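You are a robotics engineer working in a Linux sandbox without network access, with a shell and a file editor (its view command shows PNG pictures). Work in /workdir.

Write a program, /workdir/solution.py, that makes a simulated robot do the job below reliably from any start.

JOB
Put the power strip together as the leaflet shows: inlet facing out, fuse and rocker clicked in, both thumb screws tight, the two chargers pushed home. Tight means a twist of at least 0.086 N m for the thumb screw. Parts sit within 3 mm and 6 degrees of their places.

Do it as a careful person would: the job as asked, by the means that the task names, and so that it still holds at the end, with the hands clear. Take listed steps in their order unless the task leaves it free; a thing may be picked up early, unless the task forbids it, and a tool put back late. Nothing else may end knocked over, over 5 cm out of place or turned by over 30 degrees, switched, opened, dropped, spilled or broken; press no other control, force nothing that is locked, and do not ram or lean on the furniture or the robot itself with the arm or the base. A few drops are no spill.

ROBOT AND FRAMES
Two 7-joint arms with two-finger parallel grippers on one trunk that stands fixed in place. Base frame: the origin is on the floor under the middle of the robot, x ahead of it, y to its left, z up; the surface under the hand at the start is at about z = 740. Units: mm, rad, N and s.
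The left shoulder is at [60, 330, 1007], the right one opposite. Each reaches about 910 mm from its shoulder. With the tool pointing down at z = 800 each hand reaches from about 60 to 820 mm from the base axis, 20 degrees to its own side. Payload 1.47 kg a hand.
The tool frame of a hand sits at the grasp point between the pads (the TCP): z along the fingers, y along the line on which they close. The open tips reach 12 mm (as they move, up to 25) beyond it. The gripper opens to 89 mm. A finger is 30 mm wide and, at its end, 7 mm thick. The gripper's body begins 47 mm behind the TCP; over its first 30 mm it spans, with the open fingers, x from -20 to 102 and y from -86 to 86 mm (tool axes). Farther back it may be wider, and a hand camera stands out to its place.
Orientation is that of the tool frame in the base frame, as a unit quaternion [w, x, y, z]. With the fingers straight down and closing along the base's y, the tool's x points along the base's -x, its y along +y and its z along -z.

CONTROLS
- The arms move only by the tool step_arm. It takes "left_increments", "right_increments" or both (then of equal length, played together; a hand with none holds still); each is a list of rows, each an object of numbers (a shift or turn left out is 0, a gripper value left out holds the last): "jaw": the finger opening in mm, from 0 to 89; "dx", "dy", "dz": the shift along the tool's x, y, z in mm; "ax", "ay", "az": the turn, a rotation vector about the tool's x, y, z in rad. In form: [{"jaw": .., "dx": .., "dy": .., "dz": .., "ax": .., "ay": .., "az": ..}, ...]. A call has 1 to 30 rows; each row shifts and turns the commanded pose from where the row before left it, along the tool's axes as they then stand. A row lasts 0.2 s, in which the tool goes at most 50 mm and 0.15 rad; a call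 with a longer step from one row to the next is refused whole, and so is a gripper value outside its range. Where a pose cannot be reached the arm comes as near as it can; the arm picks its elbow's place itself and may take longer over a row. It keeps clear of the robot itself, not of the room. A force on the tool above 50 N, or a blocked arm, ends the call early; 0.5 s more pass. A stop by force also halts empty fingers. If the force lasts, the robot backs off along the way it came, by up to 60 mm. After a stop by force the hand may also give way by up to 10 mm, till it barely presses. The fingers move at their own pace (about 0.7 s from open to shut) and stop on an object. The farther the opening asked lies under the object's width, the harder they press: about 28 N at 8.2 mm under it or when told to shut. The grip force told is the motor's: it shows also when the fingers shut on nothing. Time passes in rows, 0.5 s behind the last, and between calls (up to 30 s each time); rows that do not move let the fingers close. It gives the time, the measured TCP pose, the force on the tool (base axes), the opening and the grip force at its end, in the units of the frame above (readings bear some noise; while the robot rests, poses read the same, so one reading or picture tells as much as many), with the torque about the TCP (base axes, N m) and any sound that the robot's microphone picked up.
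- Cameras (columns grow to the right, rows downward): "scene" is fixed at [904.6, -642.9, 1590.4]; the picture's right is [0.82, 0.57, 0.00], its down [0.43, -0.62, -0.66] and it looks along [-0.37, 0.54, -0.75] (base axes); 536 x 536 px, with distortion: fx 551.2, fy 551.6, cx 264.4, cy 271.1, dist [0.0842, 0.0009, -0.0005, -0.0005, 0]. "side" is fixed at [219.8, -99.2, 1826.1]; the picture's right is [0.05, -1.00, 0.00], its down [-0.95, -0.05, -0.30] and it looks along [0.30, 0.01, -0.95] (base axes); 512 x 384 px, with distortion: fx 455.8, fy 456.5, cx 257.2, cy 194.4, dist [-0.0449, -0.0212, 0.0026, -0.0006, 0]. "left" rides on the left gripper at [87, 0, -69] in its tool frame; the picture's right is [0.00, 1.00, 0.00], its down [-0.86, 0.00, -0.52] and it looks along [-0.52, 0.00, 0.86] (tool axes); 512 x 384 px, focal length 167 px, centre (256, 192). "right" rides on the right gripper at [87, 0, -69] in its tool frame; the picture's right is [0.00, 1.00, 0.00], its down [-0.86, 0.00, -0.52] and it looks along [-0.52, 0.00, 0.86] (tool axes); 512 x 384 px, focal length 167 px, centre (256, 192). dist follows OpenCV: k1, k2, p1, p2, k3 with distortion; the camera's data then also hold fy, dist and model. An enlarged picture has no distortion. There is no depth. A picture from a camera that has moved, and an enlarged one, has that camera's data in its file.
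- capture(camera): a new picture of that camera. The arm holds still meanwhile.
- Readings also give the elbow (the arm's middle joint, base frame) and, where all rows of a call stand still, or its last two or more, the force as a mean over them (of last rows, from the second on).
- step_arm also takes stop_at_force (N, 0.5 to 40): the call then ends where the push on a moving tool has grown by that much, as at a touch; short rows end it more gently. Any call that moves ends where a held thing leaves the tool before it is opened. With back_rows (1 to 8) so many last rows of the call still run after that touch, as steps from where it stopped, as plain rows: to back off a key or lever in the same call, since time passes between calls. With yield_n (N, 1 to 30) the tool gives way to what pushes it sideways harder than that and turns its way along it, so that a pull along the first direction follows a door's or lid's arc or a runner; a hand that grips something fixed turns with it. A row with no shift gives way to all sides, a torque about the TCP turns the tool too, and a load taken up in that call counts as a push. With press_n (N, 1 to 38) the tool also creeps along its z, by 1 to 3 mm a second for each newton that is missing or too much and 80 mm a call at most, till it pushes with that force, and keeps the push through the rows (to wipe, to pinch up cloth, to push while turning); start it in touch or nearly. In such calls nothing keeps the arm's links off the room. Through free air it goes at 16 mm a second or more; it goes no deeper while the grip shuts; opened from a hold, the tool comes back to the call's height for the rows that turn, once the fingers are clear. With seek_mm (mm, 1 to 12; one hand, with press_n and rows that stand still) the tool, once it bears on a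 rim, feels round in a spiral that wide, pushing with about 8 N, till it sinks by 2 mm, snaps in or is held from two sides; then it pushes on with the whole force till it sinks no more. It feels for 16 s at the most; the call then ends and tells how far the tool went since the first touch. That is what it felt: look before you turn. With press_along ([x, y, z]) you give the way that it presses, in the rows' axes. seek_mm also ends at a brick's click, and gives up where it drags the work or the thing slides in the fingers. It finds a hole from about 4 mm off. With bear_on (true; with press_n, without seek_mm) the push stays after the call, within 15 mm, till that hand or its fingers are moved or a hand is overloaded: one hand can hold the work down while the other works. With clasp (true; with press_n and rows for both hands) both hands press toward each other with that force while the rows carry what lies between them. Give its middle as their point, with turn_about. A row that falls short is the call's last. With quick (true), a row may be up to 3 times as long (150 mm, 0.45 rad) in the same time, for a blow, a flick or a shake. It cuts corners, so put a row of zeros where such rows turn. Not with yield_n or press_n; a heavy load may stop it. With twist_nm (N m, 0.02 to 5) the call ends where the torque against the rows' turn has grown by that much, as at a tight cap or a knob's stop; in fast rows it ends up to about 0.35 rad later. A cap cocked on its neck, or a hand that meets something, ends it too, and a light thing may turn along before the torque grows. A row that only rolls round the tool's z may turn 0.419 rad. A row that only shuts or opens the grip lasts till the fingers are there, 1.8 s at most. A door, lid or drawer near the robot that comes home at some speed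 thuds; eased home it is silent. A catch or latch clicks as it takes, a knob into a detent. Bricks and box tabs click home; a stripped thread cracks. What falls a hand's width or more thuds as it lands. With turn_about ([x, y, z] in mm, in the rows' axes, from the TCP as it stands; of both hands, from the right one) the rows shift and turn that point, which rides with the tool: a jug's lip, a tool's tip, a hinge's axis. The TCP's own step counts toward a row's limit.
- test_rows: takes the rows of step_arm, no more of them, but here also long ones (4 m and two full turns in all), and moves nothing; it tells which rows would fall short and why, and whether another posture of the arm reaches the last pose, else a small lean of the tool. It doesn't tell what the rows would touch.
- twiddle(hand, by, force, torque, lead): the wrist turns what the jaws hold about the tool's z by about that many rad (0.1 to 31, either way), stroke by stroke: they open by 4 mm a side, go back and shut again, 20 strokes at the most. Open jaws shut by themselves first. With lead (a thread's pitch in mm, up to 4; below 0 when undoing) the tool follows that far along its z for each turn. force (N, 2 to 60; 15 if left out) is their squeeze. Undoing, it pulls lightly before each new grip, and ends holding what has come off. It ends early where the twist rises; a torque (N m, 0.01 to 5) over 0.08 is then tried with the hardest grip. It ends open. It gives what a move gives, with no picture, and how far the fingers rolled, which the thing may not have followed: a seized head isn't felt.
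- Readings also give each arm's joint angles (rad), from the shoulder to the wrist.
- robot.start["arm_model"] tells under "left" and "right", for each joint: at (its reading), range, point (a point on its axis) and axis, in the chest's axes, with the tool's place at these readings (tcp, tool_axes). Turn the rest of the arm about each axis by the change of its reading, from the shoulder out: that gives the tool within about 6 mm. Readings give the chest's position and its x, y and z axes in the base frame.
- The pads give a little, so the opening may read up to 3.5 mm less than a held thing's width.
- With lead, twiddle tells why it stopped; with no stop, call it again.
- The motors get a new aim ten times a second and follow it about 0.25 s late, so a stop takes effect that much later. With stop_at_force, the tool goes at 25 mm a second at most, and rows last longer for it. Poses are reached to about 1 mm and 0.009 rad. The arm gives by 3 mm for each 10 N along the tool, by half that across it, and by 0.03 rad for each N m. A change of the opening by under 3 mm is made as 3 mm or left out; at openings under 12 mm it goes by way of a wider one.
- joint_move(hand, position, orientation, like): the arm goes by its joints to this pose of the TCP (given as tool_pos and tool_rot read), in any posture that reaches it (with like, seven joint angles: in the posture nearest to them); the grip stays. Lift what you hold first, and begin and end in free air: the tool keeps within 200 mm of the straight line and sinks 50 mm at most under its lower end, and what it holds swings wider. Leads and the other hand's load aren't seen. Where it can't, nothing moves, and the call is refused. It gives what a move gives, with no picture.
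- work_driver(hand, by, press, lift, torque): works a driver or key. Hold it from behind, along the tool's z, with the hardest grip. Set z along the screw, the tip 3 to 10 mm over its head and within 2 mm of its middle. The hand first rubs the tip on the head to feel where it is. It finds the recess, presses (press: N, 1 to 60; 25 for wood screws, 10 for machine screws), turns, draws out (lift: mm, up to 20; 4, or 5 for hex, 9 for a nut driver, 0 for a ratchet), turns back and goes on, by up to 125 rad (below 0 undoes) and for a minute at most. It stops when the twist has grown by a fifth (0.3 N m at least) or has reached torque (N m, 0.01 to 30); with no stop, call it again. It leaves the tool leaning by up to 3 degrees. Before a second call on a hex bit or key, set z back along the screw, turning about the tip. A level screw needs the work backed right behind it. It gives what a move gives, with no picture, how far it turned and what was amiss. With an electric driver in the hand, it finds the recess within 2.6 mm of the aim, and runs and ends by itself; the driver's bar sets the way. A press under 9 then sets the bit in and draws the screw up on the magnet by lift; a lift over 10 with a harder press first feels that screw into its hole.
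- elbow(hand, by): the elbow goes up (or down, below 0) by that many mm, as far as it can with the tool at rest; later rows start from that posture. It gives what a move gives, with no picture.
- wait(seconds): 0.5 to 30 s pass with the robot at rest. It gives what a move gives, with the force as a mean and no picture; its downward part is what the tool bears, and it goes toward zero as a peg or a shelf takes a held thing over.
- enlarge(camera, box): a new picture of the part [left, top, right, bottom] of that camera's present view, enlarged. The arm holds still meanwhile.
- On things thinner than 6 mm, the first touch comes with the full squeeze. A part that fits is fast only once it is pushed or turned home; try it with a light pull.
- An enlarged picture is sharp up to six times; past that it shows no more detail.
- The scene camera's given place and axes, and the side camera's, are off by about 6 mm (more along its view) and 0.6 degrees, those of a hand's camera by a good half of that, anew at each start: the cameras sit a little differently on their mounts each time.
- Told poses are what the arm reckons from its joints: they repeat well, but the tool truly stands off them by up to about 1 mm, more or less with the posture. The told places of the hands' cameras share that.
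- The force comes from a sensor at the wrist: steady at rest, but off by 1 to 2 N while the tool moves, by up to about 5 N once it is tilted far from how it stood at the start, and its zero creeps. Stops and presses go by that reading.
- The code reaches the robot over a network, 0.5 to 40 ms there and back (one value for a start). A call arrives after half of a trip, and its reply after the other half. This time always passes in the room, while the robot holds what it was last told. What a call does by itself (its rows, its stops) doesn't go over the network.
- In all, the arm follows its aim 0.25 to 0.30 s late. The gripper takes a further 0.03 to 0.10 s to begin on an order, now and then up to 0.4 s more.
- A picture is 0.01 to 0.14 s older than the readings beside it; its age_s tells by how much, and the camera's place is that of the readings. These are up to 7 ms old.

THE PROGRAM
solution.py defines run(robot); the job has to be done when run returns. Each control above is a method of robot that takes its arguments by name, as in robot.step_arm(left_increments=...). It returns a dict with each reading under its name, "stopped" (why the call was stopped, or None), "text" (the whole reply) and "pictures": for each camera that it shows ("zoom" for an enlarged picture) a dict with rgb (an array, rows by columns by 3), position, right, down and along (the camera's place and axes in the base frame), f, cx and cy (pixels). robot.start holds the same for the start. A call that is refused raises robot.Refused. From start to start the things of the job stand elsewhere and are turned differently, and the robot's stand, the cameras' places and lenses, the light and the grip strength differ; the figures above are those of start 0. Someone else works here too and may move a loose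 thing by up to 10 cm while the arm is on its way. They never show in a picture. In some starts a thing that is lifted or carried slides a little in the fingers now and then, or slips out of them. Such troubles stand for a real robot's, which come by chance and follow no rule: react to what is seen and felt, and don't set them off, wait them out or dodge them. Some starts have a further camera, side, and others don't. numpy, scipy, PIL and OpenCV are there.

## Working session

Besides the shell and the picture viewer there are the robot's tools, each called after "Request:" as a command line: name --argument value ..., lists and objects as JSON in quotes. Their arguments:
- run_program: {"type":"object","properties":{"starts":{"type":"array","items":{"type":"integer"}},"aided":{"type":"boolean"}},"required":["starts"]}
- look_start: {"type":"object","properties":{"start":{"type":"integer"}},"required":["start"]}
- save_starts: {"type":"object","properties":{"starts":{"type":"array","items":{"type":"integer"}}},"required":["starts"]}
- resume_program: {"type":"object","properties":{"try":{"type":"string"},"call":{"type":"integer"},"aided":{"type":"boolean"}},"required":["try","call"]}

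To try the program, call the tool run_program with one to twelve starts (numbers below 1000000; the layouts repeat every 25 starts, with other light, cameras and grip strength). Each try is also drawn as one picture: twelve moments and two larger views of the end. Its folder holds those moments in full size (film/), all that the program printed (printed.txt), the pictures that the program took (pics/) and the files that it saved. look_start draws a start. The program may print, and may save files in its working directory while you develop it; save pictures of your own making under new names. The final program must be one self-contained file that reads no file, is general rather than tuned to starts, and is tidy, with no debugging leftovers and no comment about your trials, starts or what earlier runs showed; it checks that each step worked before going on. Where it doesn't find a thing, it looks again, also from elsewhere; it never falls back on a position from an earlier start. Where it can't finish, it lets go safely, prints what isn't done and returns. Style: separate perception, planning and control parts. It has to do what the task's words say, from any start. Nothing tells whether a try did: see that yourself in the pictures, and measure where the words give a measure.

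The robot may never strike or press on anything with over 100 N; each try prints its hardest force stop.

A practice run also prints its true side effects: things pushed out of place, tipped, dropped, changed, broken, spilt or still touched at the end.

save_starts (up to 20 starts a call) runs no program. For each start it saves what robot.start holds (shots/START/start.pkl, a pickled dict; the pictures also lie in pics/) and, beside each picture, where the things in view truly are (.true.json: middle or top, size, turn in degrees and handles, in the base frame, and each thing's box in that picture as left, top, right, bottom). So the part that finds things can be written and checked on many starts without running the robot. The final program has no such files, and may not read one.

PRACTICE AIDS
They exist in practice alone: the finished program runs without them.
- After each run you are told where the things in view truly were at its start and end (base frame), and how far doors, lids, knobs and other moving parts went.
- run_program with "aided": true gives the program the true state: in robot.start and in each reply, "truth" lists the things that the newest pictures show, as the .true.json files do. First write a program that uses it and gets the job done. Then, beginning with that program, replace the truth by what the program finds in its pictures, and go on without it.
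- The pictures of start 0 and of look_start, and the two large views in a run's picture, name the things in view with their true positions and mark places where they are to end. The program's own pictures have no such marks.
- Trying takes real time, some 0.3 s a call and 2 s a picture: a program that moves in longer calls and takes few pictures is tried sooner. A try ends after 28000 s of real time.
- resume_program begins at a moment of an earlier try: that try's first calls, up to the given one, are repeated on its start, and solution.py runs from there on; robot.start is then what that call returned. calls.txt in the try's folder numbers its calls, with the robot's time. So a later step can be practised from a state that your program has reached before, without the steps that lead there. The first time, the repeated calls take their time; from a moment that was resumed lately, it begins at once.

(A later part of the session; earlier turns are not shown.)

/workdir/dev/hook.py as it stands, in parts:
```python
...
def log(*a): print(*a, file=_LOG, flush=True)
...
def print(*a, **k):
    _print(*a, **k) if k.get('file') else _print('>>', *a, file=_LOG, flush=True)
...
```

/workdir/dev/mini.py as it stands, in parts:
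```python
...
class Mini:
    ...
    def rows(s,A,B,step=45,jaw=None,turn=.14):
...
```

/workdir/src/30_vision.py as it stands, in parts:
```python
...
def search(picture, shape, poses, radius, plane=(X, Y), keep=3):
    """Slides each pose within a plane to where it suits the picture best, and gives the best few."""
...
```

View /workdir/v/a.png

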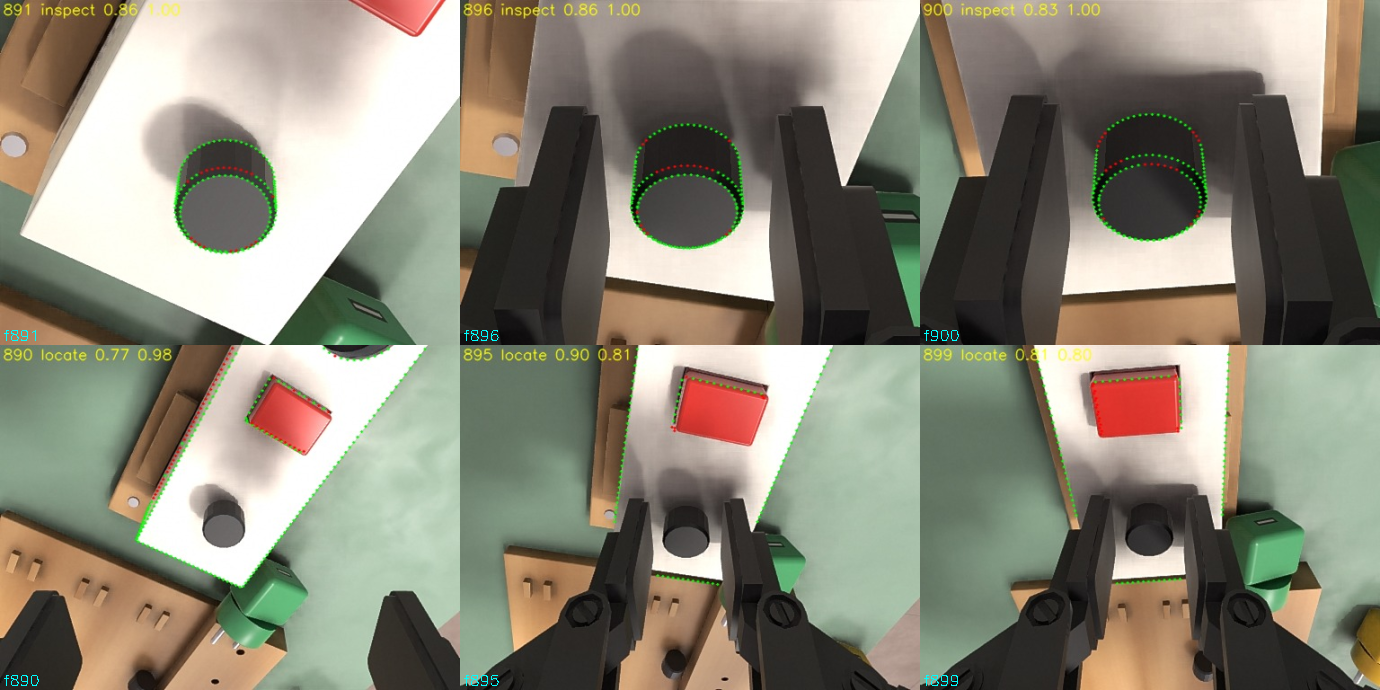

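```bash
cd /workdir && cat > dev/lift.py <<'E'
import re,glob,collections,numpy as np,sys
D=collections.defaultdict(list)
for f in sorted(glob.glob('runs/0[123]*/log.txt')):
    kind=None;prev=None;rows=[]
    for l in open(f):
        m=re.match(r' plan ([a-z ]+) \[',l)
        if m: kind=m[1]
        m=re.search(r'#(\d+) t\S+ (\w+) (\w) n(\d+) j(\S*) .*\[(.*)\] F \[(.*)\] w (\S+)',l)
        if m: rows.append((kind,m[2],m[5],np.array(m[7].split(),float),float(m[8]),m[1]))
    for a,b,c in zip(rows,rows[1:],rows[2:]):
        if b[2]=='0.0' and b[4]>1.5 and c[1]=='step' and c[4]>1.5 and c[2]=='' and b[0]: D[b[0]].append((c[3][2]-a[3][2],f[5:18],c[5]))
for k,v in D.items():
    v.sort();x=np.array([a[0] for a in v]);print(k,len(x),np.round(np.percentile(x,[1,10,50,90]),1),[(round(a,1),b,c) for a,b,c in v[:4]])
E
python3 dev/lift.py; cat src/70_arm.py; for f in runs/032*/log.txt; do grep "TRUE copper" $f | tail -1; done
```

```text
fuse 68 [-0.7 -0.4 -0.1  0.1] [(np.float64(-1.0), '031_start1532', '232'), (np.float64(-0.6), '032_start1550', '192'), (np.float64(-0.6), '025_start1450', '220'), (np.float64(-0.5), '025_start1462', '238')]
switch block 70 [-1.  -0.6 -0.3  0. ] [(np.float64(-1.1), '019_start1401', '374'), (np.float64(-1.0), '025_start1452', '231'), (np.float64(-0.8), '024_start1444', '250'), (np.float64(-0.7), '022_start1424', '245')]
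inlet 73 [-0.9 -0.7 -0.3  0.1] [(np.float64(-1.0), '032_start1565', '497'), (np.float64(-0.9), '016_start1316', '404'), (np.float64(-0.9), '025_start1462', '288'), (np.float64(-0.8), '029_start1516', '356')]
socket cup 304 [-0.9 -0.7 -0.4 -0. ] [(np.float64(-1.1), '028_start1484', '338'), (np.float64(-1.0), '024_start1432', '447'), (np.float64(-0.9), '016_start1316', '489'), (np.float64(-0.9), '022_start1431', '351')]
cover 126 [-2.1 -1.8 -1.4 -1.1] [(np.float64(-2.4), '016_start1316', '511'), (np.float64(-2.1), '024_start1432', '489'), (np.float64(-2.1), '031_start1532', '439'), (np.float64(-2.0), '022_start1424', '417')]
rocker 76 [-0.9 -0.6 -0.2  0.1] [(np.float64(-0.9), '022_start1415', '1068'), (np.float64(-0.9), '025_start1456', '427'), (np.float64(-0.9), '029_start1513', '571'), (np.float64(-0.7), '025_start1450', '485')]
thumb screw 192 [-5.1 -0.6 -0.2  0.1] [(np.float64(-5.6), '032_start1565', '1119'), (np.float64(-5.6), '032_start1565', '986'), (np.float64(-5.1), '032_start1565', '1077'), (np.float64(-4.0), '032_start1565', '931')]
green charger 129 [-1.  -0.8 -0.4  7. ] [(np.float64(-1.1), '022_start1415', '553'), (np.float64(-1.0), '022_start1415', '616'), (np.float64(-1.0), '024_start1439', '534'), (np.float64(-1.0), '025_start1471', '616')]
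yellow charger 114 [-1.  -0.8 -0.3  7.5] [(np.float64(-1.1), '029_start1518', '697'), (np.float64(-1.0), '022_start1421', '604'), (np.float64(-1.0), '024_start1433', '825'), (np.float64(-1.0), '024_start1435', '604')]
earth bar 97 [-1.1 -0.8 -0.5 -0.1] [(np.float64(-1.4), '016_start1316', '200'), (np.float64(-1.1), '029_start1517', '158'), (np.float64(-1.0), '024_start1433', '150'), (np.float64(-0.9), '015_start1316', '166')]
rail 171 [-1.3 -0.9 -0.6 -0.3] [(np.float64(-1.4), '025_start1452', '145'), (np.float64(-1.3), '022_start1431', '186'), (np.float64(-1.3), '026_start1462', '489'), (np.float64(-1.3), '031_start1532', '187')]
# ======================================================================================================================
# Control
# ======================================================================================================================

BRISK, WARY, GENTLE = 30, 5, 1.2    # mm a row
RIM = 1.8, 9                        # a part that bears so much too high is on the rim of its seat


class Trouble(Exception):
    """A step didn't go as it should."""


class Refusal(Trouble):
    """The robot won't make a move."""


def poses_between(start, goal, stride):
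    step = offset(goal, start)
    count = int(max(length(step[:3]) / stride, length(step[3:]) / 0.1)) + 1
    return [nudged(start, step * (k + 1) / count) for k in range(count)]


class Arm:
    """An arm's readings and its plain moves."""

    def __init__(self, robot, hand):
        self.robot, self.hand = robot, hand
        self.camera = Camera(robot, self)
        self._read(robot.start)
        self.aim = self.pose
        self.gripped_width = 0.0
        self.heard_click = False

    def _read(self, reply):
        rotation = Rotation.from_quat(np.roll(reply[f"{self.hand}_tool_rot"], -1)).as_matrix()
        self.pose = frame(rotation, reply[f"{self.hand}_tool_pos"])
        self.joints = np.array(reply[f"{self.hand}_joint angles"])
        self.force = np.array(reply[f"{self.hand}_contact_force"])
        self.opening = max(reply[f"{self.hand}_grip_width"], 0)

    def _call(self, control, **arguments):
        try:
            reply = control(**arguments)
        except self.robot.Refused as refusal:
            raise Refusal(f"a move was refused: {refusal}") from None
        self._read(reply)
        self.heard_click |= bool(re.search(r"heard:.*(snap|click)", reply["text"]))
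        if reply["stopped"] or "out of reach" in reply["text"]:
            self.aim = self.pose
        if self.opening < max(self.gripped_width - 5, 0.5 * self.gripped_width):
            self.gripped_width = 0.0
            raise Trouble("the part slipped from the fingers")
        return reply

    def follow(self, poses, jaw=None, **options):
        """Moves through the poses, a row for each. Tells whether it was stopped, which only options allow for."""
        for first in range(0, len(poses), 30):
            rows = []
            for pose in poses[first:first + 30]:
                step, self.aim = offset(inverse(self.aim) @ pose, np.eye(4)), pose
                rows.append(dict(zip(("dx", "dy", "dz", "ax", "ay", "az"), step.tolist())))
            if jaw is not None:
                rows[0]["jaw"] = float(min(jaw, WIDEST))
            reply = self._call(self.robot.step_arm, **{f"{self.hand}_increments": rows}, **options)
            if reply["stopped"] and options:
                return True
            if reply["stopped"] or ("out of reach" in reply["text"] and length((pose - self.pose)[:3, 3]) > 2):
                raise Trouble(f"a move fell short: {reply['stopped'] or 'out of reach'}")
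        return False

    def move(self, goal, stride=BRISK):
        self.follow(poses_between(self.aim, goal, stride))

    def feel(self, goal, stride=GENTLE, force=3.5):
        """Moves toward a pose till it touches something. Tells whether it did."""
        return self.follow(poses_between(self.aim, goal, stride), stop_at_force=force)

    def move_warily(self, goal):
        if self.feel(goal, WARY, 5):
            raise Trouble("the hand met something on its way down")

    def press(self, force):
        """Pushes down. A loaded arm strains outward, so it aims inward, and gives way to any sideways force left."""
        way = unit(0.25 * unit((SHOULDERS[self.hand] - self.aim[:3, 3]) * (X + Y)) - Z)
        relieved = shifted(self.aim, np.clip(0.2 * self.force, -2, 2) * (X + Y))
        self.follow([relieved] * 3, press_n=force, press_along=(way @ self.aim[:3, :3]).tolist())
        self.aim = self.pose

    def seek(self):
        """Feels round for the hole whose rim the held part bears on."""
        self.follow([self.aim] * 2, press_n=8, seek_mm=3, press_along=(-self.aim[2, :3]).tolist())
        self.aim = self.pose

    def set_jaw(self, opening):
        self.gripped_width = 0.0
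        if abs(opening - self.opening) > 1:
            self.follow([self.aim] * int(2 + abs(opening - self.opening) / 25), jaw=opening)

    def swing(self, start, end):
        """Goes from posture to posture, in pieces so short that the robot takes them and the tool hardly swerves."""
        tools = arm_at(self.hand, np.linspace(start, end, 9))[0]
        places, orientation = tools[:, :3, 3], np.roll(Rotation.from_matrix(tools[-1, :3, :3]).as_quat(), 1)
        if (length(places - np.linspace(places[0], places[-1], 9)).max() < 120
                and places[:, 2].min() > places[[0, -1], 2].min() - 30):
            with suppress(Refusal):
                reply = self._call(self.robot.joint_move, hand=self.hand, position=places[-1].tolist(),
                                   orientation=orientation.tolist(), like=end.tolist())
                if reply["stopped"]:
                    raise Trouble(f"the arm was stopped on its way: {reply['stopped']}")
                self.aim = tools[-1]
                return
        if np.abs(end - start).max() < 0.2:
            self.move(tools[-1])
        else:
            self.swing(start, (start + end) / 2)
            self.swing((start + end) / 2, end)

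    def twiddle(self, angle, lead, torque):
        """Turns what is between the fingers. Tells whether the twist rose to the torque."""
        reply = self._call(self.robot.twiddle, hand=self.hand, by=angle, force=15, torque=torque, lead=lead)
        self.aim = self.pose
        return "torque asked" in (reply["stopped"] or "")
  TRUE copper earth bar [ 586. -118.  762.   90.    0.]
  TRUE copper earth bar [ 434. -118.  762.  -90.    0.]
  TRUE copper earth bar [686. -19. 763.  90.   4.]
  TRUE copper earth bar [ 534. -219.  762.   90.    0.]
  TRUE copper earth bar [685. -70. 762. -90.   0.]
  TRUE copper earth bar [634. -70. 762.  90.   0.]
  TRUE copper earth bar [300. 234.  26. -29.  96.]
  TRUE copper earth bar [ 535. -168.  762.  -90.    0.]
```

```bash
cd /workdir && cat src/50_reach.py | sed -n 60,260p
```

```text
               + 1.5 * np.maximum(0.4 - np.abs(joints[:, 5]), 0) ** 2 + (joints[:, 5] < 0.15))
    possible = (within(stretch, -0.75, 0.985) & (np.abs(cosine) < 1) & (np.abs(swivel) < 1.3)
                & within(joints, JOINTS_LOW + 0.15, JOINTS_HIGH - 0.15).all(1))
    return joints[possible], awkward[possible]


def clear_of_other_arm(hand, points):
    """Whether the points (second last axis) keep away from the parked arm, as seen from above."""
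    other = HANDS[1 - HANDS.index(hand)]
    along_arm = np.linspace(SHOULDERS[other], PARKED[other][:3, 3], 3)
    return length((points[..., None, :] - along_arm)[..., :2]).min((-1, -2)) > 205


class Room:
    """What the arm, the hand and a held part have to keep clear of."""
    CELL, CELLS, CORNER = 5, (300, 480), np.array([-200, -1200])

    def __init__(self, scene, without=()):
        self.scene, self._near = scene, {}
        self.points = np.vstack([np.empty((0, 3)), *(thing.points for thing in scene.things if thing not in without)])
        self.places = self.CORNER + self.CELL * np.stack(np.indices(self.CELLS), -1)
        tops = np.full(self.CELLS, TABLE, np.float32)
        np.maximum.at(tops, self.cells(self.points), self.points[:, 2])
        bare = (tops == TABLE) & within(self.places, scene.table_low, scene.table_high).all(2)
        self.elbow_room = self.CELL * cv2.distanceTransform(np.uint8(bare), cv2.DIST_L2, 5)
        tops[~within(self.places[..., 1], min(scene.table_low[1], -600), max(scene.table_high[1], 600))] = 2000
        self.heights = cv2.dilate(tops, cv2.getStructuringElement(cv2.MORPH_ELLIPSE, (7, 7)))

    def cells(self, points):
        index = np.clip(np.int32(np.rint((points[..., :2] - self.CORNER) / self.CELL)), 0, np.array(self.CELLS) - 1)
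        return index[..., 0], index[..., 1]

    def headroom(self, points):
        """The least height of the points (second last axis) over what is under or close beside them."""
        return (points[..., 2] - self.heights[self.cells(points)]).min(-1)

    def gap(self, tool, shut, opened, most=6):
        """The distance, if under most, between the hand and the nearest thing. The fingertips are tried first."""
        hand, to_hand = hand_shape(round(shut), round(opened)), inverse(tool @ FINGER_AXES)
        tips = tuple(carry(tool, 20 * Z).round(-1))
        if tips not in self._near:
            self._near[tips] = self.points[length(self.points - tips) < 35][::3]
        return hand.gap_to(carry(to_hand, self._near[tips]), 1) and hand.gap_to(carry(to_hand, self.points), most)

    def misgivings(self, tools):
        """A cost for poses of the tool like those at which something has gone wrong."""
        return sum(2.5 * np.exp(-(((tools - failed) * (2.2, 2.2, 2.2, 0.03)) ** 2).sum((-1, -2)))
                   for failed in self.scene.setbacks)

    def posture(self, hand, tool, like=None):
        """The best joint angles for a pose, or the nearest to given ones, and their cost; none and inf if none do."""
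        joints, costs = postures(hand, tool)
        costs = costs if like is None else 0.2 * costs + length(joints - like) ** 2
        for index in np.split(costs.argsort(), [1]) if len(joints) else ():
            undersides = arm_at(hand, joints[index])[1]
            clear = index[(self.headroom(undersides) > 15) & clear_of_other_arm(hand, undersides)]
            if len(clear):
                return joints[clear[0]], costs[clear[0]]
        return None, np.inf

    def working_posture(self, hand, tool, height=70):
        """The same for a pose that the tool has to come down to, from a height over it."""
        joints, cost = self.posture(hand, tool)
        return (joints, cost) if cost < np.inf and len(postures(hand, shifted(tool, height * Z))[0]) else (None, np.inf)

    def rise_needed(self, tool, load):
        """How far the tool has to go up before it and its load (points in its axes) can be moved about."""
        return max(25 - self.headroom(carry(tool, load)), 0)

    def passable(self, hand, start, end, load):
        tools, undersides = arm_at(hand, np.linspace(start, end, 3 + int(30 * np.abs(end - start).max())))
        heights = self.headroom(np.array([carry(tool, load) for tool in tools]))
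        return self.headroom(undersides)[1:].min() > 5 and heights.min() > min(12, heights[0] - 3, heights[-1] - 3)

    def way(self, hand, start, end, load):
        """Postures to pass through, up to the end: as low a way as is free, drawn in toward the robot if need be."""
        ends = list(zip(arm_at(hand, np.array([start, end]))[0], (start, end)))
        for inward, up in ((0, 0), (0, 40), (60, 30), (0, 90), (140, 70), (60, 160), (240, 130), (160, 260)):
            first, second = (self.posture(hand, shifted(tool, up * Z + np.clip(pull, -inward, inward)), joints)[0]
                             for tool, joints in ends
                             for pull in [np.clip(tool[:3, 3], (330, -300, 0), (330, 300, np.inf)) - tool[:3, 3]])
            for vias in ([first], [second], [first, second]) if up else ([],):
                stations = [start, *vias, end]
                if all(via is not None for via in vias) and all(
                        self.passable(hand, a, b, load) for a, b in itertools.pairwise(stations)):
                    return stations[1:]
        return None


def viewpoint(room, hand, point, distance, yaw, slant):
    """A pose of the tool that has its camera look down on a point at a slant, or as nearly so as the arm reaches."""
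    rotation = turn(yaw * Z) @ FINGERS_DOWN @ turn((10 * DEG - slant / 2) * Y)
    eye = point + distance * turn(yaw * Z) @ turn(slant * Y) @ Z
    upright = frame(rotation, eye - rotation @ CAMERA_IN_TOOL[:3, 3])
    for lean in np.arange(0, 50, 7) * DEG:
        tool = swung(upright, lean * unit(np.cross(Z, SHOULDERS[hand] - point)), point)
        if not room.rise_needed(tool, hand_outline(0, WIDEST)) and room.posture(hand, tool)[1] < 1:
            return tool
    return None
```

```bash
cd /workdir && cat src/40_scene.py | sed -n 1,135p; cat dev/ed.py; cat dev/off.py | head -60; ls runs/032_start1563/state_*
```

```text
FIXTURES = (BASE, RACK, CRADLE, LEAFLET)
COUNTS = {BASE: 1, RACK: 1, COVER: 1, CUP: 4, GREEN_CHARGER: 1, YELLOW_CHARGER: 1, SWITCH: 1, RAIL: 2, BAR: 1, INLET: 1,
          ROCKER: 1, CRADLE: 1, SCREW: 2, FUSE: 1}
DULL = ("white", "grey", "black")
POSSIBLE, LIKELY, GOOD, CERTAIN = 0.18, 0.36, 0.52, 0.68
LYING_FLAT = covariance_of((5, 5, 0.4), (0.1, 0.1, 6))
LEANING = covariance_of((4, 4, 0.4), 3)
LYING_ANYHOW = covariance_of(4, 5)


@dataclass(eq=False)
class Thing:
    kind: Kind
    pose: np.ndarray
    score: float = 1.0
    seat: Seat = None
    attempts: int = 0           # how often it was pressed or turned without coming home
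    disturbed: bool = False     # whether it may have come to lie anyhow, which one picture can't measure
    studied: bool = False       # whether it has been measured from several sides

    @property
    def seated(self):
        return self.seat is not None

    @property
    def position(self):
        return self.pose[:3, 3]

    @property
    def points(self):
        return carry(self.pose, self.kind.shape.points)

    @property
    def loose(self):
        return not self.seated and self.kind not in FIXTURES

    @property
    def sure(self):
        return self.seated or self.score > (GOOD if self.studied else CERTAIN)

    def encloses(self, points):
        return within(carry(inverse(self.pose), points), self.kind.shape.low - 1, self.kind.shape.high + 1).all(-1)

    def distance_to(self, point):
        return self.kind.shape.gap_to(carry(inverse(self.pose), point)[None], 999)


@dataclass
class Held:
    """A thing between the fingers, and its pose in the tool's axes."""
    thing: Thing
    pose: np.ndarray


def resting(kind, rotation, place, level):
    """The pose in which a thing so turned lies on a level."""
    return frame(rotation, (*place[:2], level - (kind.shape.points @ rotation[2]).min()))


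def nearest_rest(kind, rotation):
    ups = np.array([rotation @ twin[:3, :3] @ up for up in kind.rests for twin in kind.twins])
    return turn(aligning(ups[ups[:, 2].argmax()], Z)) @ rotation


def attitudes(kind, pose):
    """Poses that a thing seen roughly so may truly have: turned anyhow, though a long thing keeps its heading."""
    if kind.long:
        yaws = heading(pose[:3, 0]) + np.array([0, np.pi])[::kind.symmetry]
        rotations = [turn(yaw * Z) @ turn(pitch * DEG * Y) @ turn(roll * DEG * X)
                     for yaw in yaws for pitch in range(-21, 22, 3) for roll in range(0, 360, 18)]
    else:
        lying = [turn(yaw * DEG * Z) @ turn(aligning(up, Z)) for up in (*kind.rests, Z) for yaw in range(0, 360, 15)]
        rotations = [*lying, *Rotation.random(150 + 1500 // len(kind.twins), 0).as_matrix()]
    middle = kind.shape.points.mean(0)
    return [frame(rotation, carry(pose, middle) - rotation @ middle) for rotation in rotations]


def footprints(kind, up, points):
    """The rotations and places in which a thing, with this side up, covers most of the points on the table."""
    cell, laid = max(2.0, kind.shape.radius / 40), turn(aligning(up, Z))
    coloured = np.vstack([corners_of(s) for s in kind.shape.solids if s.colour == kind.colour]) @ laid.T
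    middle, size = (coloured.max(0) + coloured.min(0)) / 2, np.ptp(coloured, axis=0)
    half_turn = kind.reversible or (kind.symmetry > 1 and abs(up[2]) == 1)
    found = []
    for yaw in spread(0, np.pi if half_turn else 2 * np.pi, min(5 / kind.shape.radius, 0.26)):
        local = points[:, :2] @ turn(yaw * Z)[:2, :2] / cell
        origin = local.min(0) - 2
        cells = np.int32(np.rint(local - origin))
        counts = np.zeros(cells.max(0) + 3, np.float32)
        np.add.at(counts, tuple(cells.T), 1)
        counts = cv2.boxFilter(counts, -1, np.int32(size[1::-1] / cell / 2 + 0.5) * 2 + 1, normalize=False,
                               borderType=cv2.BORDER_CONSTANT)
        best = np.argwhere(counts > 0.97 * counts.max())
        best = best[length(best - best.mean(0)).argmin()]
        found.append((counts.max(), turn(yaw * Z) @ laid, turn(yaw * Z) @ (np.r_[(best + origin) * cell, 0] - middle)))
    most = max(count for count, _, _ in found)
    return [(rotation, place) for count, rotation, place in sorted(found, key=lambda f: -f[0]) if count > 0.72 * most]


def longest_border(points, most):
    """The straight piece facing the robot, so long at most, that has the most points: its axes, and those in them."""
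    best = np.eye(3), points[:0]
    for axes in (turn(yaw * DEG * Z) for yaw in range(-40, 41)):
        local = points @ axes
        for ahead in np.unique(np.rint(local[:, 0] / 4) * 4):
            line = local[np.abs(local[:, 0] - ahead) < 5]
            if len(line) > len(best[1]):
                pieces = within(line[:, 1] - line[:, 1:2], -1, most)
                best = max(best, (axes, line[pieces[pieces.sum(1).argmax()]]), key=lambda piece: len(piece[1]))
    return best


class Scene:
    """What is known of the table and the things on it."""

    def __init__(self):
        self.things = []
        self.table_low, self.table_high = np.full(2, np.inf), np.full(2, -np.inf)
        self.bare_table = self.white_borders = np.empty((0, 3))
        self.last_places = {}       # where a thing of each kind was last lost from sight
        self.setbacks = []          # poses of the tool at which something went wrong

    def of_kind(self, kind):
        return [thing for thing in self.things if thing.kind is kind]

    def spare(self, kind):
        return [thing for thing in self.of_kind(kind) if thing.loose]

    def strays(self):
        """The things that lie loose on the strip."""
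        to_base = inverse(self.of_kind(BASE)[0].pose)
        return [thing for thing in self.things
                if thing.loose and (np.abs(carry(to_base, thing.points)) < COVER.shape.high - 2)[:, :2].all(1).any()]

    def missing(self):
def sub(p,a,b):
    p='/workdir/src/'+p if '/' not in p else p;s=open(p).read();assert s.count(a)==1,(p,s.count(a),a);open(p,'w').write(s.replace(a,b))
def between(p,a,b,new):
    p='/workdir/src/'+p if '/' not in p else p;s=open(p).read();i=s.index(a);j=s.index(b,i+1) if b else len(s);open(p,'w').write(s[:i]+new+s[j:])
# offline helpers: loads src/*, fake robot over the survey mosaics
import glob,pickle,time,sys,os
for _f in sorted(glob.glob('/workdir/src/*.py')): exec(compile(open(_f).read(),_f,'exec'))
exec(open('/workdir/dev/data.py').read())
from types import SimpleNamespace as NS
np.set_printoptions(precision=2,suppress=True,linewidth=200);cv2.setNumThreads(1)
def mosaic(fs):
    r=[rawpic(f) for f in fs];d=dict(r[0]);im=np.zeros((1518,2024,3),'u1')
    for t in r:
        x,y=round(d['cx']-t['cx']),round(d['cy']-t['cy']);im[y:y+384,x:x+512]=t['rgb']
    d['rgb']=im;return d
def tool_of(raw): return frame(Rotation.from_matrix(np.array([raw["right"], raw["down"], raw["along"]]).T).as_matrix(),raw['position'])@inverse(CAMERA_IN_TOOL)
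class Fake:
    def __init__(s,start):
        s.z=zooms(f'006_start{start}');s.cams={h:Camera(s,NS(hand=h,opening=88.8,pose=None)) for h in HANDS};s.n=0
    def calibrate(s):
        out=[]
        for h,i,w in(('right',68,33),('left',103,102)):
            c=s.cams[h];raw=rawpic(s.z[w]);c.arm.pose=tool_of(raw);c.learn_colours(c.picture_from(raw))
            raw=rawpic(s.z[i]);c.arm.pose=tool_of(raw);out.append(c.learn_place(c.picture_from(raw)))
        return out
    def at(s,k):
        i=17*k+(k>3);s.m=mosaic(s.z[i:i+16]);c=s.cams['right' if k<4 else 'left'];c.arm.pose=tool_of(s.m);return c
    def enlarge(s,camera,box):
        s.n+=1;m=s.m;z=512/(box[2]-box[0]);d=dict(m,f=m['f']*z/6,cx=(256-box[0])*z,cy=(192-box[1])*z);k=6/z
        im=cv2.GaussianBlur(m['rgb'],(0,0),.35*k) if k>1.5 else m['rgb']
        d['rgb']=cv2.warpAffine(im,np.array([[k,0,m['cx']-.5-k*(d['cx']-.5)],[0,k,m['cy']-.5-k*(d['cy']-.5)]]),(512,384),flags=cv2.INTER_LINEAR|cv2.WARP_INVERSE_MAP,borderValue=(128,64,128))
        return {'pictures':{'zoom':d}}
def overlay(p,items,sc=1):
    im=cv2.resize(p.rgb[:,:,::-1],None,fx=sc,fy=sc,interpolation=cv2.INTER_CUBIC if sc>1 else cv2.INTER_AREA)
    for sh,T,*lab in items:
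        P,uv,n,_=p.outline(sh,T,900)
        for u,nn in zip(uv,n): cv2.circle(im,tuple(np.round(((u+.5)*sc-.5)*8).astype(int)),6,(0,255,0) if p.edge_support(u[None],nn[None],1.6)>.5 else (0,0,255),-1,cv2.LINE_AA,3)
        if lab and len(uv): cv2.putText(im,lab[0],tuple(np.int32(np.clip(uv.min(0)*sc,12,999))),0,.45,(0,255,255),1,cv2.LINE_AA)
    return im
def tile(ims,cols,name='/workdir/v/a.png'):
    ims=list(ims)
    while len(ims)%cols: ims.append(np.zeros_like(ims[0]))
    cv2.imwrite(name,np.vstack([np.hstack(ims[i:i+cols]) for i in range(0,len(ims),cols)]))
KIND_OF={'copper earth bar':BAR,'brass contact rail':RAIL,'mains inlet':INLET,'switch block':SWITCH,'socket cup':CUP,'strip cover':COVER,'cartridge fuse':FUSE,'red rocker':ROCKER,'thumb screw':SCREW,'green charger':GREEN_CHARGER,'yellow charger':YELLOW_CHARGER}
KINDS={k.name:k for k in [*COUNTS,LEAFLET]}
def fits_of(run):
    R=glob.glob(f'/workdir/runs/{run}*')[0];F=pickle.load(open(R+'/fits.pkl','rb'));js=[(f,json.load(open(f[:-4]+'.json'))) for f in sorted(glob.glob(R+'/pics/*_zoom.png'),key=lambda f:int(f.split('/')[-1][:-9]))]
    ns=[int(l.split()[0]) for l in open(R+'/calls.txt') if 'enlarge' in l][-len(js):];file=dict(zip(ns,[f for f,_ in js]))
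    shift=ns[-1]-max(f['n'] for f in F) if not all(f['n'] in file for f in F) else 0
    for f in F: f['file']=file.get(f['n']+shift)
    return F
def pic_of(f):
    p=Picture(rawpic(f['file']),f['tool'],inverse(f['tool'])@f['cam'],f['balance']);o=round(f.get('opening',89))
    p.obstacles=[(hand_shape(o,o,False) if n=='hand' else KINDS[n].shape,T,g) for n,T,g in f.get('obstacles',[('hand',f['tool']@FINGER_AXES,.6)])];return p
def scene_of(path):
    st=pickle.load(open(glob.glob('/workdir/runs/'+path)[0],'rb'));sc=Scene();vars(sc).update(st['scene']);sc.things=[Thing(KINDS[n],p,s,None if d is None else SEATS[d]) for n,p,s,d in st['things']];return sc
def plan_view(sc,name='/workdir/v/a.png',extra=()):
    im=np.full((760,1300,3),60,'u1');px=lambda P:np.int32(np.c_[620-P[:,1],960-P[:,0]])
    col=dict(wood=(90,150,190),white=(230,230,230),copper=(40,90,220),yellow=(0,210,230),blue=(255,90,0),black=(0,0,0),grey=(150,140,140),red=(0,0,255),green=(0,200,0))
    for t in sorted(sc.things,key=lambda t:t.loose):
        for u in px(t.points): cv2.circle(im,tuple(map(int,u)),1,col[t.kind.colour],-1)
    for P in extra:
        for u in px(P): cv2.circle(im,tuple(map(int,u)),1,(255,0,255),-1)
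    a,b=px(np.array([sc.table_low,sc.table_high]));cv2.rectangle(im,tuple(map(int,a)),tuple(map(int,b)),(0,255,0),1)
runs/032_start1563/state_0.pkl
runs/032_start1563/state_1.pkl
runs/032_start1563/state_10.pkl
runs/032_start1563/state_11.pkl
runs/032_start1563/state_11b.pkl
runs/032_start1563/state_12.pkl
runs/032_start1563/state_13.pkl
runs/032_start1563/state_13b.pkl
runs/032_start1563/state_13c.pkl
runs/032_start1563/state_13d.pkl
runs/032_start1563/state_13e.pkl
runs/032_start1563/state_13f.pkl
runs/032_start1563/state_13g.pkl
runs/032_start1563/state_13h.pkl
runs/032_start1563/state_13i.pkl
runs/032_start1563/state_13j.pkl
runs/032_start1563/state_2.pkl
runs/032_start1563/state_3.pkl
runs/032_start1563/state_4.pkl
runs/032_start1563/state_5.pkl
runs/032_start1563/state_6.pkl
runs/032_start1563/state_6b.pkl
runs/032_start1563/state_7.pkl
runs/032_start1563/state_8.pkl
runs/032_start1563/state_8b.pkl
runs/032_start1563/state_9.pkl
runs/032_start1563/state_end.pkl
runs/032_start1563/state_plan634.pkl
runs/032_start1563/state_plan652.pkl
runs/032_start1563/state_plan681.pkl
runs/032_start1563/state_plan780.pkl
runs/032_start1563/state_plan859.pkl
runs/032_start1563/state_plan903.pkl
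runs/032_start1563/state_plan940.pkl
runs/032_start1563/state_plan969.pkl
runs/032_start1563/state_plan987.pkl
```

```bash
cd /workdir && cat src/40_scene.py | sed -n 135,400p; awk '/LETGO 13/{p=1} p' runs/032_start1563/log.txt | grep "^>>\| plan\|TRUE thumb\|STUDIED" | cut -c1-130 | head -16
```

```text
    def missing(self):
        return [kind for kind, count in COUNTS.items() if len(self.of_kind(kind)) < count]

    def ground(self, points):
        """The height of the table, or of what is fixed on it, under each point. Rims don't count."""
        heights = np.full(len(points), float(TABLE))
        for thing in self.things:
            if not thing.loose and thing.kind is not LEAFLET:
                shape, local = thing.kind.shape, carry(inverse(thing.pose), points)
                over = (np.abs(local[:, None, :2] - shape.middles[:, :2]) < shape.halves[:, :2] - 3).all(2)
                tops = thing.position[2] + shape.middles[:, 2] + shape.halves[:, 2]
                heights = np.maximum(heights, (over * tops).max(1))
        return heights

    def close_up(self, camera, points, margin, without=()):
        """A picture of the points, told what else may stand before them."""
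        picture = camera.picture_of(points, margin)
        middle = np.mean(points, 0)
        picture.obstacles += [(thing.kind.shape, thing.pose, -1.0) for thing in self.things
                              if thing not in without and thing.kind is not LEAFLET and thing.distance_to(middle) < 99]
        return picture

    def learn_table(self, picture):
        """Widens the table's known bounds by the largest patch of its colour."""
        mask = cv2.morphologyEx(np.uint8(picture.mask("table")), cv2.MORPH_OPEN, np.ones((7, 7)))
        contours = cv2.findContours(mask, cv2.RETR_EXTERNAL, cv2.CHAIN_APPROX_NONE)[0]
        if contours:
            border = picture.on_level(max(contours, key=cv2.contourArea)[:, 0], TABLE)[:, :2]
            low, high = np.percentile(border, (2, 98), axis=0)
            self.table_low, self.table_high = np.minimum(self.table_low, low), np.maximum(self.table_high, high)

    def unexplained(self, picture, kind):
        """The pixels of a kind's colour that neither the hand nor a known thing accounts for."""
        hand, hand_pose, _ = picture.obstacles[0]
        fingers = [solid for solid in hand.solids if solid.high[1] > -40]
        mask = picture.mask(kind.colour) & ~picture.silhouette(fingers, hand_pose, 1)
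        for thing in self.things:
            doubtful = thing.kind is kind and not thing.sure
            covered = thing.kind is BASE and kind is COVER and COVER in self.last_places
            if not (doubtful or covered):
                solids = [s for s in thing.kind.shape.solids
                          if s.colour == kind.colour or thing.kind is LEAFLET or (thing.loose and kind.colour in DULL)]
                mask &= ~picture.silhouette(solids, thing.pose, 2)
        return cv2.morphologyEx(np.uint8(mask), cv2.MORPH_OPEN, np.ones((3, 3)))

    def likeliest_blob(self, picture, kind, tried):
        """The pixels of the patch on the table that comes nearest to such a thing in size."""
        mask = self.unexplained(picture, kind) * ~tried
        labels = cv2.connectedComponents(cv2.dilate(mask, np.ones((5, 5))))[1]
        pixels, labels, blobs = np.c_[columns, rows], labels[rows, columns], []
        usual = min((kind.shape.faces[2] == kind.colour).sum() * kind.shape.spacing ** 2,
                    np.prod(np.sort(kind.shape.high - kind.shape.low)[1:]))
        for label in np.flatnonzero(np.bincount(labels) > 20):
            blob = pixels[labels == label]
            middle = picture.on_level(blob.mean(0), TABLE + 10)
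            size = len(blob) / picture.scale_at(middle) ** 2 / usual
            if within(size, 0.15, 7) and within(middle[:2], self.table_low - 15, self.table_high + 15).all():
                blobs.append((abs(np.log(size)), blob))
        return min(blobs, key=lambda item: item[0], default=(0, None))[1]

    def refit(self, picture, kind, pose):
        """Fits a thing near a pose, on whatever lies under it: flat, unless the picture shows that it isn't."""
        def grounded(place, rotation):
            slope, result = (picture.eye - place) / (picture.eye[2] - place[2]), frame(rotation, place)
            for stage in range(1 if kind in FIXTURES else 3):
                points = carry(result, kind.shape.points)
                result = shifted(result, ((self.ground(points) if stage else TABLE) - points[:, 2]).max() * slope)
            return result

        shape, starts = kind.shape, (pose, grounded(pose[:3, 3], pose[:3, :3]))
        slid = [shifted(start, way * along * pose[:3, 0])
                for start in starts for way in (1, -1) for along in np.arange(18, shape.high[0] / 2, 18)]
        free = plainest(0.06, *(best_fit(picture, shape, poses, 9, LYING_ANYHOW) for poses in (starts, slid) if poses))
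        place, rotation = free.pose[:3, 3], free.pose[:3, :3]
        flat, leaning = (fit(picture, shape, start, Estimate(start, covariance)) for start, covariance in (
            (grounded(place, nearest_rest(kind, rotation)), LYING_FLAT), (grounded(place, rotation), LEANING)))
        alone = all(other.gap_to(carry(inverse(at) @ flat.pose, shape.points), 4) > 3
                    for other, at, _ in picture.obstacles)
        return flat if kind in FIXTURES else plainest(0.02 + 1 / shape.radius + 0.1 * alone, flat, leaning, free)

    def identify(self, camera, picture, kind, blob):
        """Looks closely at a patch and fits the thing to it, in each way that it may lie."""
        best, close = None, None
        level = TABLE if kind in FIXTURES else self.ground(picture.on_level([blob.mean(0)], TABLE + 10))[0]
        doubtful = [thing for thing in self.of_kind(kind) if not thing.sure]
        for up in kind.rests:
            heights = kind.shape.faces[0] @ up
            points = picture.on_level(blob[some_of(len(blob), 1500)], level + np.median(heights) - heights.min())
            poses = [resting(kind, rotation, place, level) for rotation, place in footprints(kind, up, points)]
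            close = close or self.close_up(camera, carry(poses[0], kind.shape.corners), 14, doubtful)
            estimate = best_fit(close, kind.shape, poses, 8 + kind.shape.radius / 12, LYING_ANYHOW, keep=4)
            best = estimate if best is None or estimate.score > best.score + 0.04 else best
            if best.score > CERTAIN + 0.1:
                break
        return self.refit(close, kind, best.pose) if best.score > 0.6 * LIKELY else best

    def add(self, kind, estimate):
        """Keeps the likeliest of a kind, and of things in one place."""
        new = Thing(kind, estimate.pose, estimate.score * estimate.seen ** 0.3)
        rivals = [thing for thing in self.things if not thing.seated and thing.loose == new.loose
                  and (thing.encloses(new.position) or new.encloses(thing.position))]
        same = next((rival for rival in rivals if rival.kind is kind), new)
        if len(set(self.of_kind(kind)) - set(rivals)) == COUNTS[kind]:
            rivals.append(min(self.of_kind(kind), key=lambda thing: thing.score + thing.seated))
        if all(rival.score < new.score and not rival.seated for rival in rivals):
            same.pose, same.score = new.pose, new.score
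            same.disturbed, same.studied = same.disturbed or same.studied or kind in self.last_places, False
            self.things = [thing for thing in self.things if thing not in rivals] + [same]

    def follow(self, camera, thing):
        """Measures a thing anew. Tells whether it is "seen", "hidden" or "gone"."""
        if not camera.faces(thing.position):
            return "hidden"
        picture = self.close_up(camera, carry(thing.pose, thing.kind.shape.corners), 12, [thing])
        if picture.outline(thing.kind.shape, thing.pose, 200)[3] < 0.5:
            return "hidden"
        estimate = (best_fit(picture, thing.kind.shape, [thing.pose], 6, LYING_FLAT) if thing.studied
                    else self.refit(picture, thing.kind, thing.pose))
        if not estimate.plausible or max(estimate.score, 0.7 * estimate.edges) < 0.55 * thing.score:
            return "gone"
        thing.pose, thing.score = estimate.pose, estimate.score
        return "seen"

    def study(self, pictures, thing):
        """Measures a thing that may lie anyhow by pictures from several sides. Drops it if they don't bear it out."""
        def merit(estimate):
            points = carry(estimate.pose, shape.points)
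            return estimate.score - 0.04 * max((self.ground(points) - points[:, 2]).max() - 2.5, 0)

        kind, shape = thing.kind, thing.kind.shape
        starts = [thing.pose, *search_views(pictures, shape, attitudes(kind, thing.pose), 30)]
        best = max((fit_views(pictures, shape, start) for start in starts), key=merit)
        thing.pose, thing.score, thing.studied = best.pose, best.score, True
        flat = resting(kind, nearest_rest(kind, best.pose[:3, :3]), thing.position, self.ground(thing.points).max())
        if length(carry(flat, shape.points) - thing.points).max() < 3.5:
            thing.pose = flat
        if not best.plausible:
            self.things.remove(thing)

    def forget(self, thing):
        self.things.remove(thing)
        self.last_places[thing.kind] = thing.position

    def scan(self, camera):
        """Looks over the camera's view for what is missing or in doubt, and measures anew what lies loose there."""
        picture, known = camera.panorama(), [thing for thing in self.things if thing.loose]
        self.learn_table(picture)
        self.find_leaflet(picture)
        for kind, count in COUNTS.items():
            for thing in self.of_kind(kind):
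                if (thing in known and length(thing.position[:2] - picture.eye[:2]) < 220
                        and self.follow(camera, thing) == "gone"):
                    self.forget(thing)
            tried = np.zeros(picture.rgb.shape[:2], bool)
            enough = POSSIBLE if kind in self.last_places and kind.colour not in DULL else LIKELY
            for _ in range(count + 3):
                sure = sum(thing.sure for thing in self.of_kind(kind))
                blob = self.likeliest_blob(picture, kind, tried) if sure < count else None
                if blob is None:
                    break
                estimate = self.identify(camera, picture, kind, blob)
                covered = picture.silhouette(kind.shape.solids, estimate.pose, 2.5)
                tried |= covered
                if estimate.score < 0.6 * LIKELY or covered[blob[:, 1], blob[:, 0]].mean() < 0.15:
                    tried[blob[:, 1], blob[:, 0]] = True
                if estimate.score > enough and estimate.seen > 0.45:
                    self.add(kind, estimate)

    def find_leaflet(self, picture):
        """Its foot is the longest straight border of a large white patch with table before it and none seen behind it.

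        While only a part of that has been seen, it is taken to go on at either end."""
        def gathered(known, mask):
            rows, columns = np.nonzero(mask[::2, ::2])
            seen = np.rint(picture.on_level(2 * np.c_[columns, rows], TABLE) / 4) * 4
            return np.unique(np.vstack([known, seen]), axis=0)

        self.things = [thing for thing in self.things if thing.kind is not LEAFLET]
        white = cv2.morphologyEx(self.unexplained(picture, LEAFLET), cv2.MORPH_CLOSE, np.ones((9, 9)))
        white, table = cv2.morphologyEx(white, cv2.MORPH_OPEN, np.ones((25, 25))), np.uint8(picture.mask("table"))
        self.bare_table = gathered(self.bare_table, cv2.erode(table, np.ones((15, 15))))
        self.white_borders = points = gathered(self.white_borders, cv2.dilate(white, np.ones((9, 9))) * table)
        points = points[within(points[:, :2], self.table_low + (250, 60), self.table_high - (0, 60)).all(1)]
        points = points[KDTree(self.bare_table).query(points[:, None] + np.outer(range(30, 120, 8), X))[0].min(1) > 4]
        for thing in self.of_kind(COVER):
            if thing.sure:
                points = points[(np.abs(carry(inverse(thing.pose), points)) > COVER.shape.high + 12)[:, :2].any(1)]
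        half_width = LEAFLET.shape.high[1]
        axes, foot = longest_border(points, 2 * half_width + 10)
        if len(foot) > 40:
            for middle in {round(foot[:, 1].min() + half_width, -1), round(foot[:, 1].max() - half_width, -1)}:
                place = axes @ (foot[:, 0].mean(), middle, TABLE)
                self.things.append(Thing(LEAFLET, frame(axes @ turn(LEAFLET_LEAN * Y), place)))
>> thumb screw: let go on purpose
  TRUE thumb screw [ 635. -138.  785.  -27.   90.]
  STUDIED thumb screw s0.62 kept True [ 635.58 -137.7   785.72] -27 90 8s
 plan thumb screw [ 635.58 -137.7   785.72] 14.0s None
== state plan634 call 634 cpu 243
>> thumb screw: no grip on the thumb screw was found
  STUDIED thumb screw s0.60 kept True [ 630.21 -148.58  785.5 ] -26 90 8s
 plan thumb screw [ 630.21 -148.58  785.5 ] 11.8s None
== state plan652 call 652 cpu 265
>> thumb screw: no grip on the thumb screw was found
  STUDIED thumb screw s0.60 kept True [ 630.2  -148.44  785.45] -122 89 8s
 plan thumb screw [ 630.2  -148.44  785.45] 16.6s None
== state plan681 call 681 cpu 291
>> thumb screw: no grip on the thumb screw was found
  STUDIED thumb screw s0.14 kept False [ 636.56 -137.61  799.1 ] 63 72 8s
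  STUDIED thumb screw s0.13 kept False [ 636.33 -137.69  799.51] 58 79 9s
```

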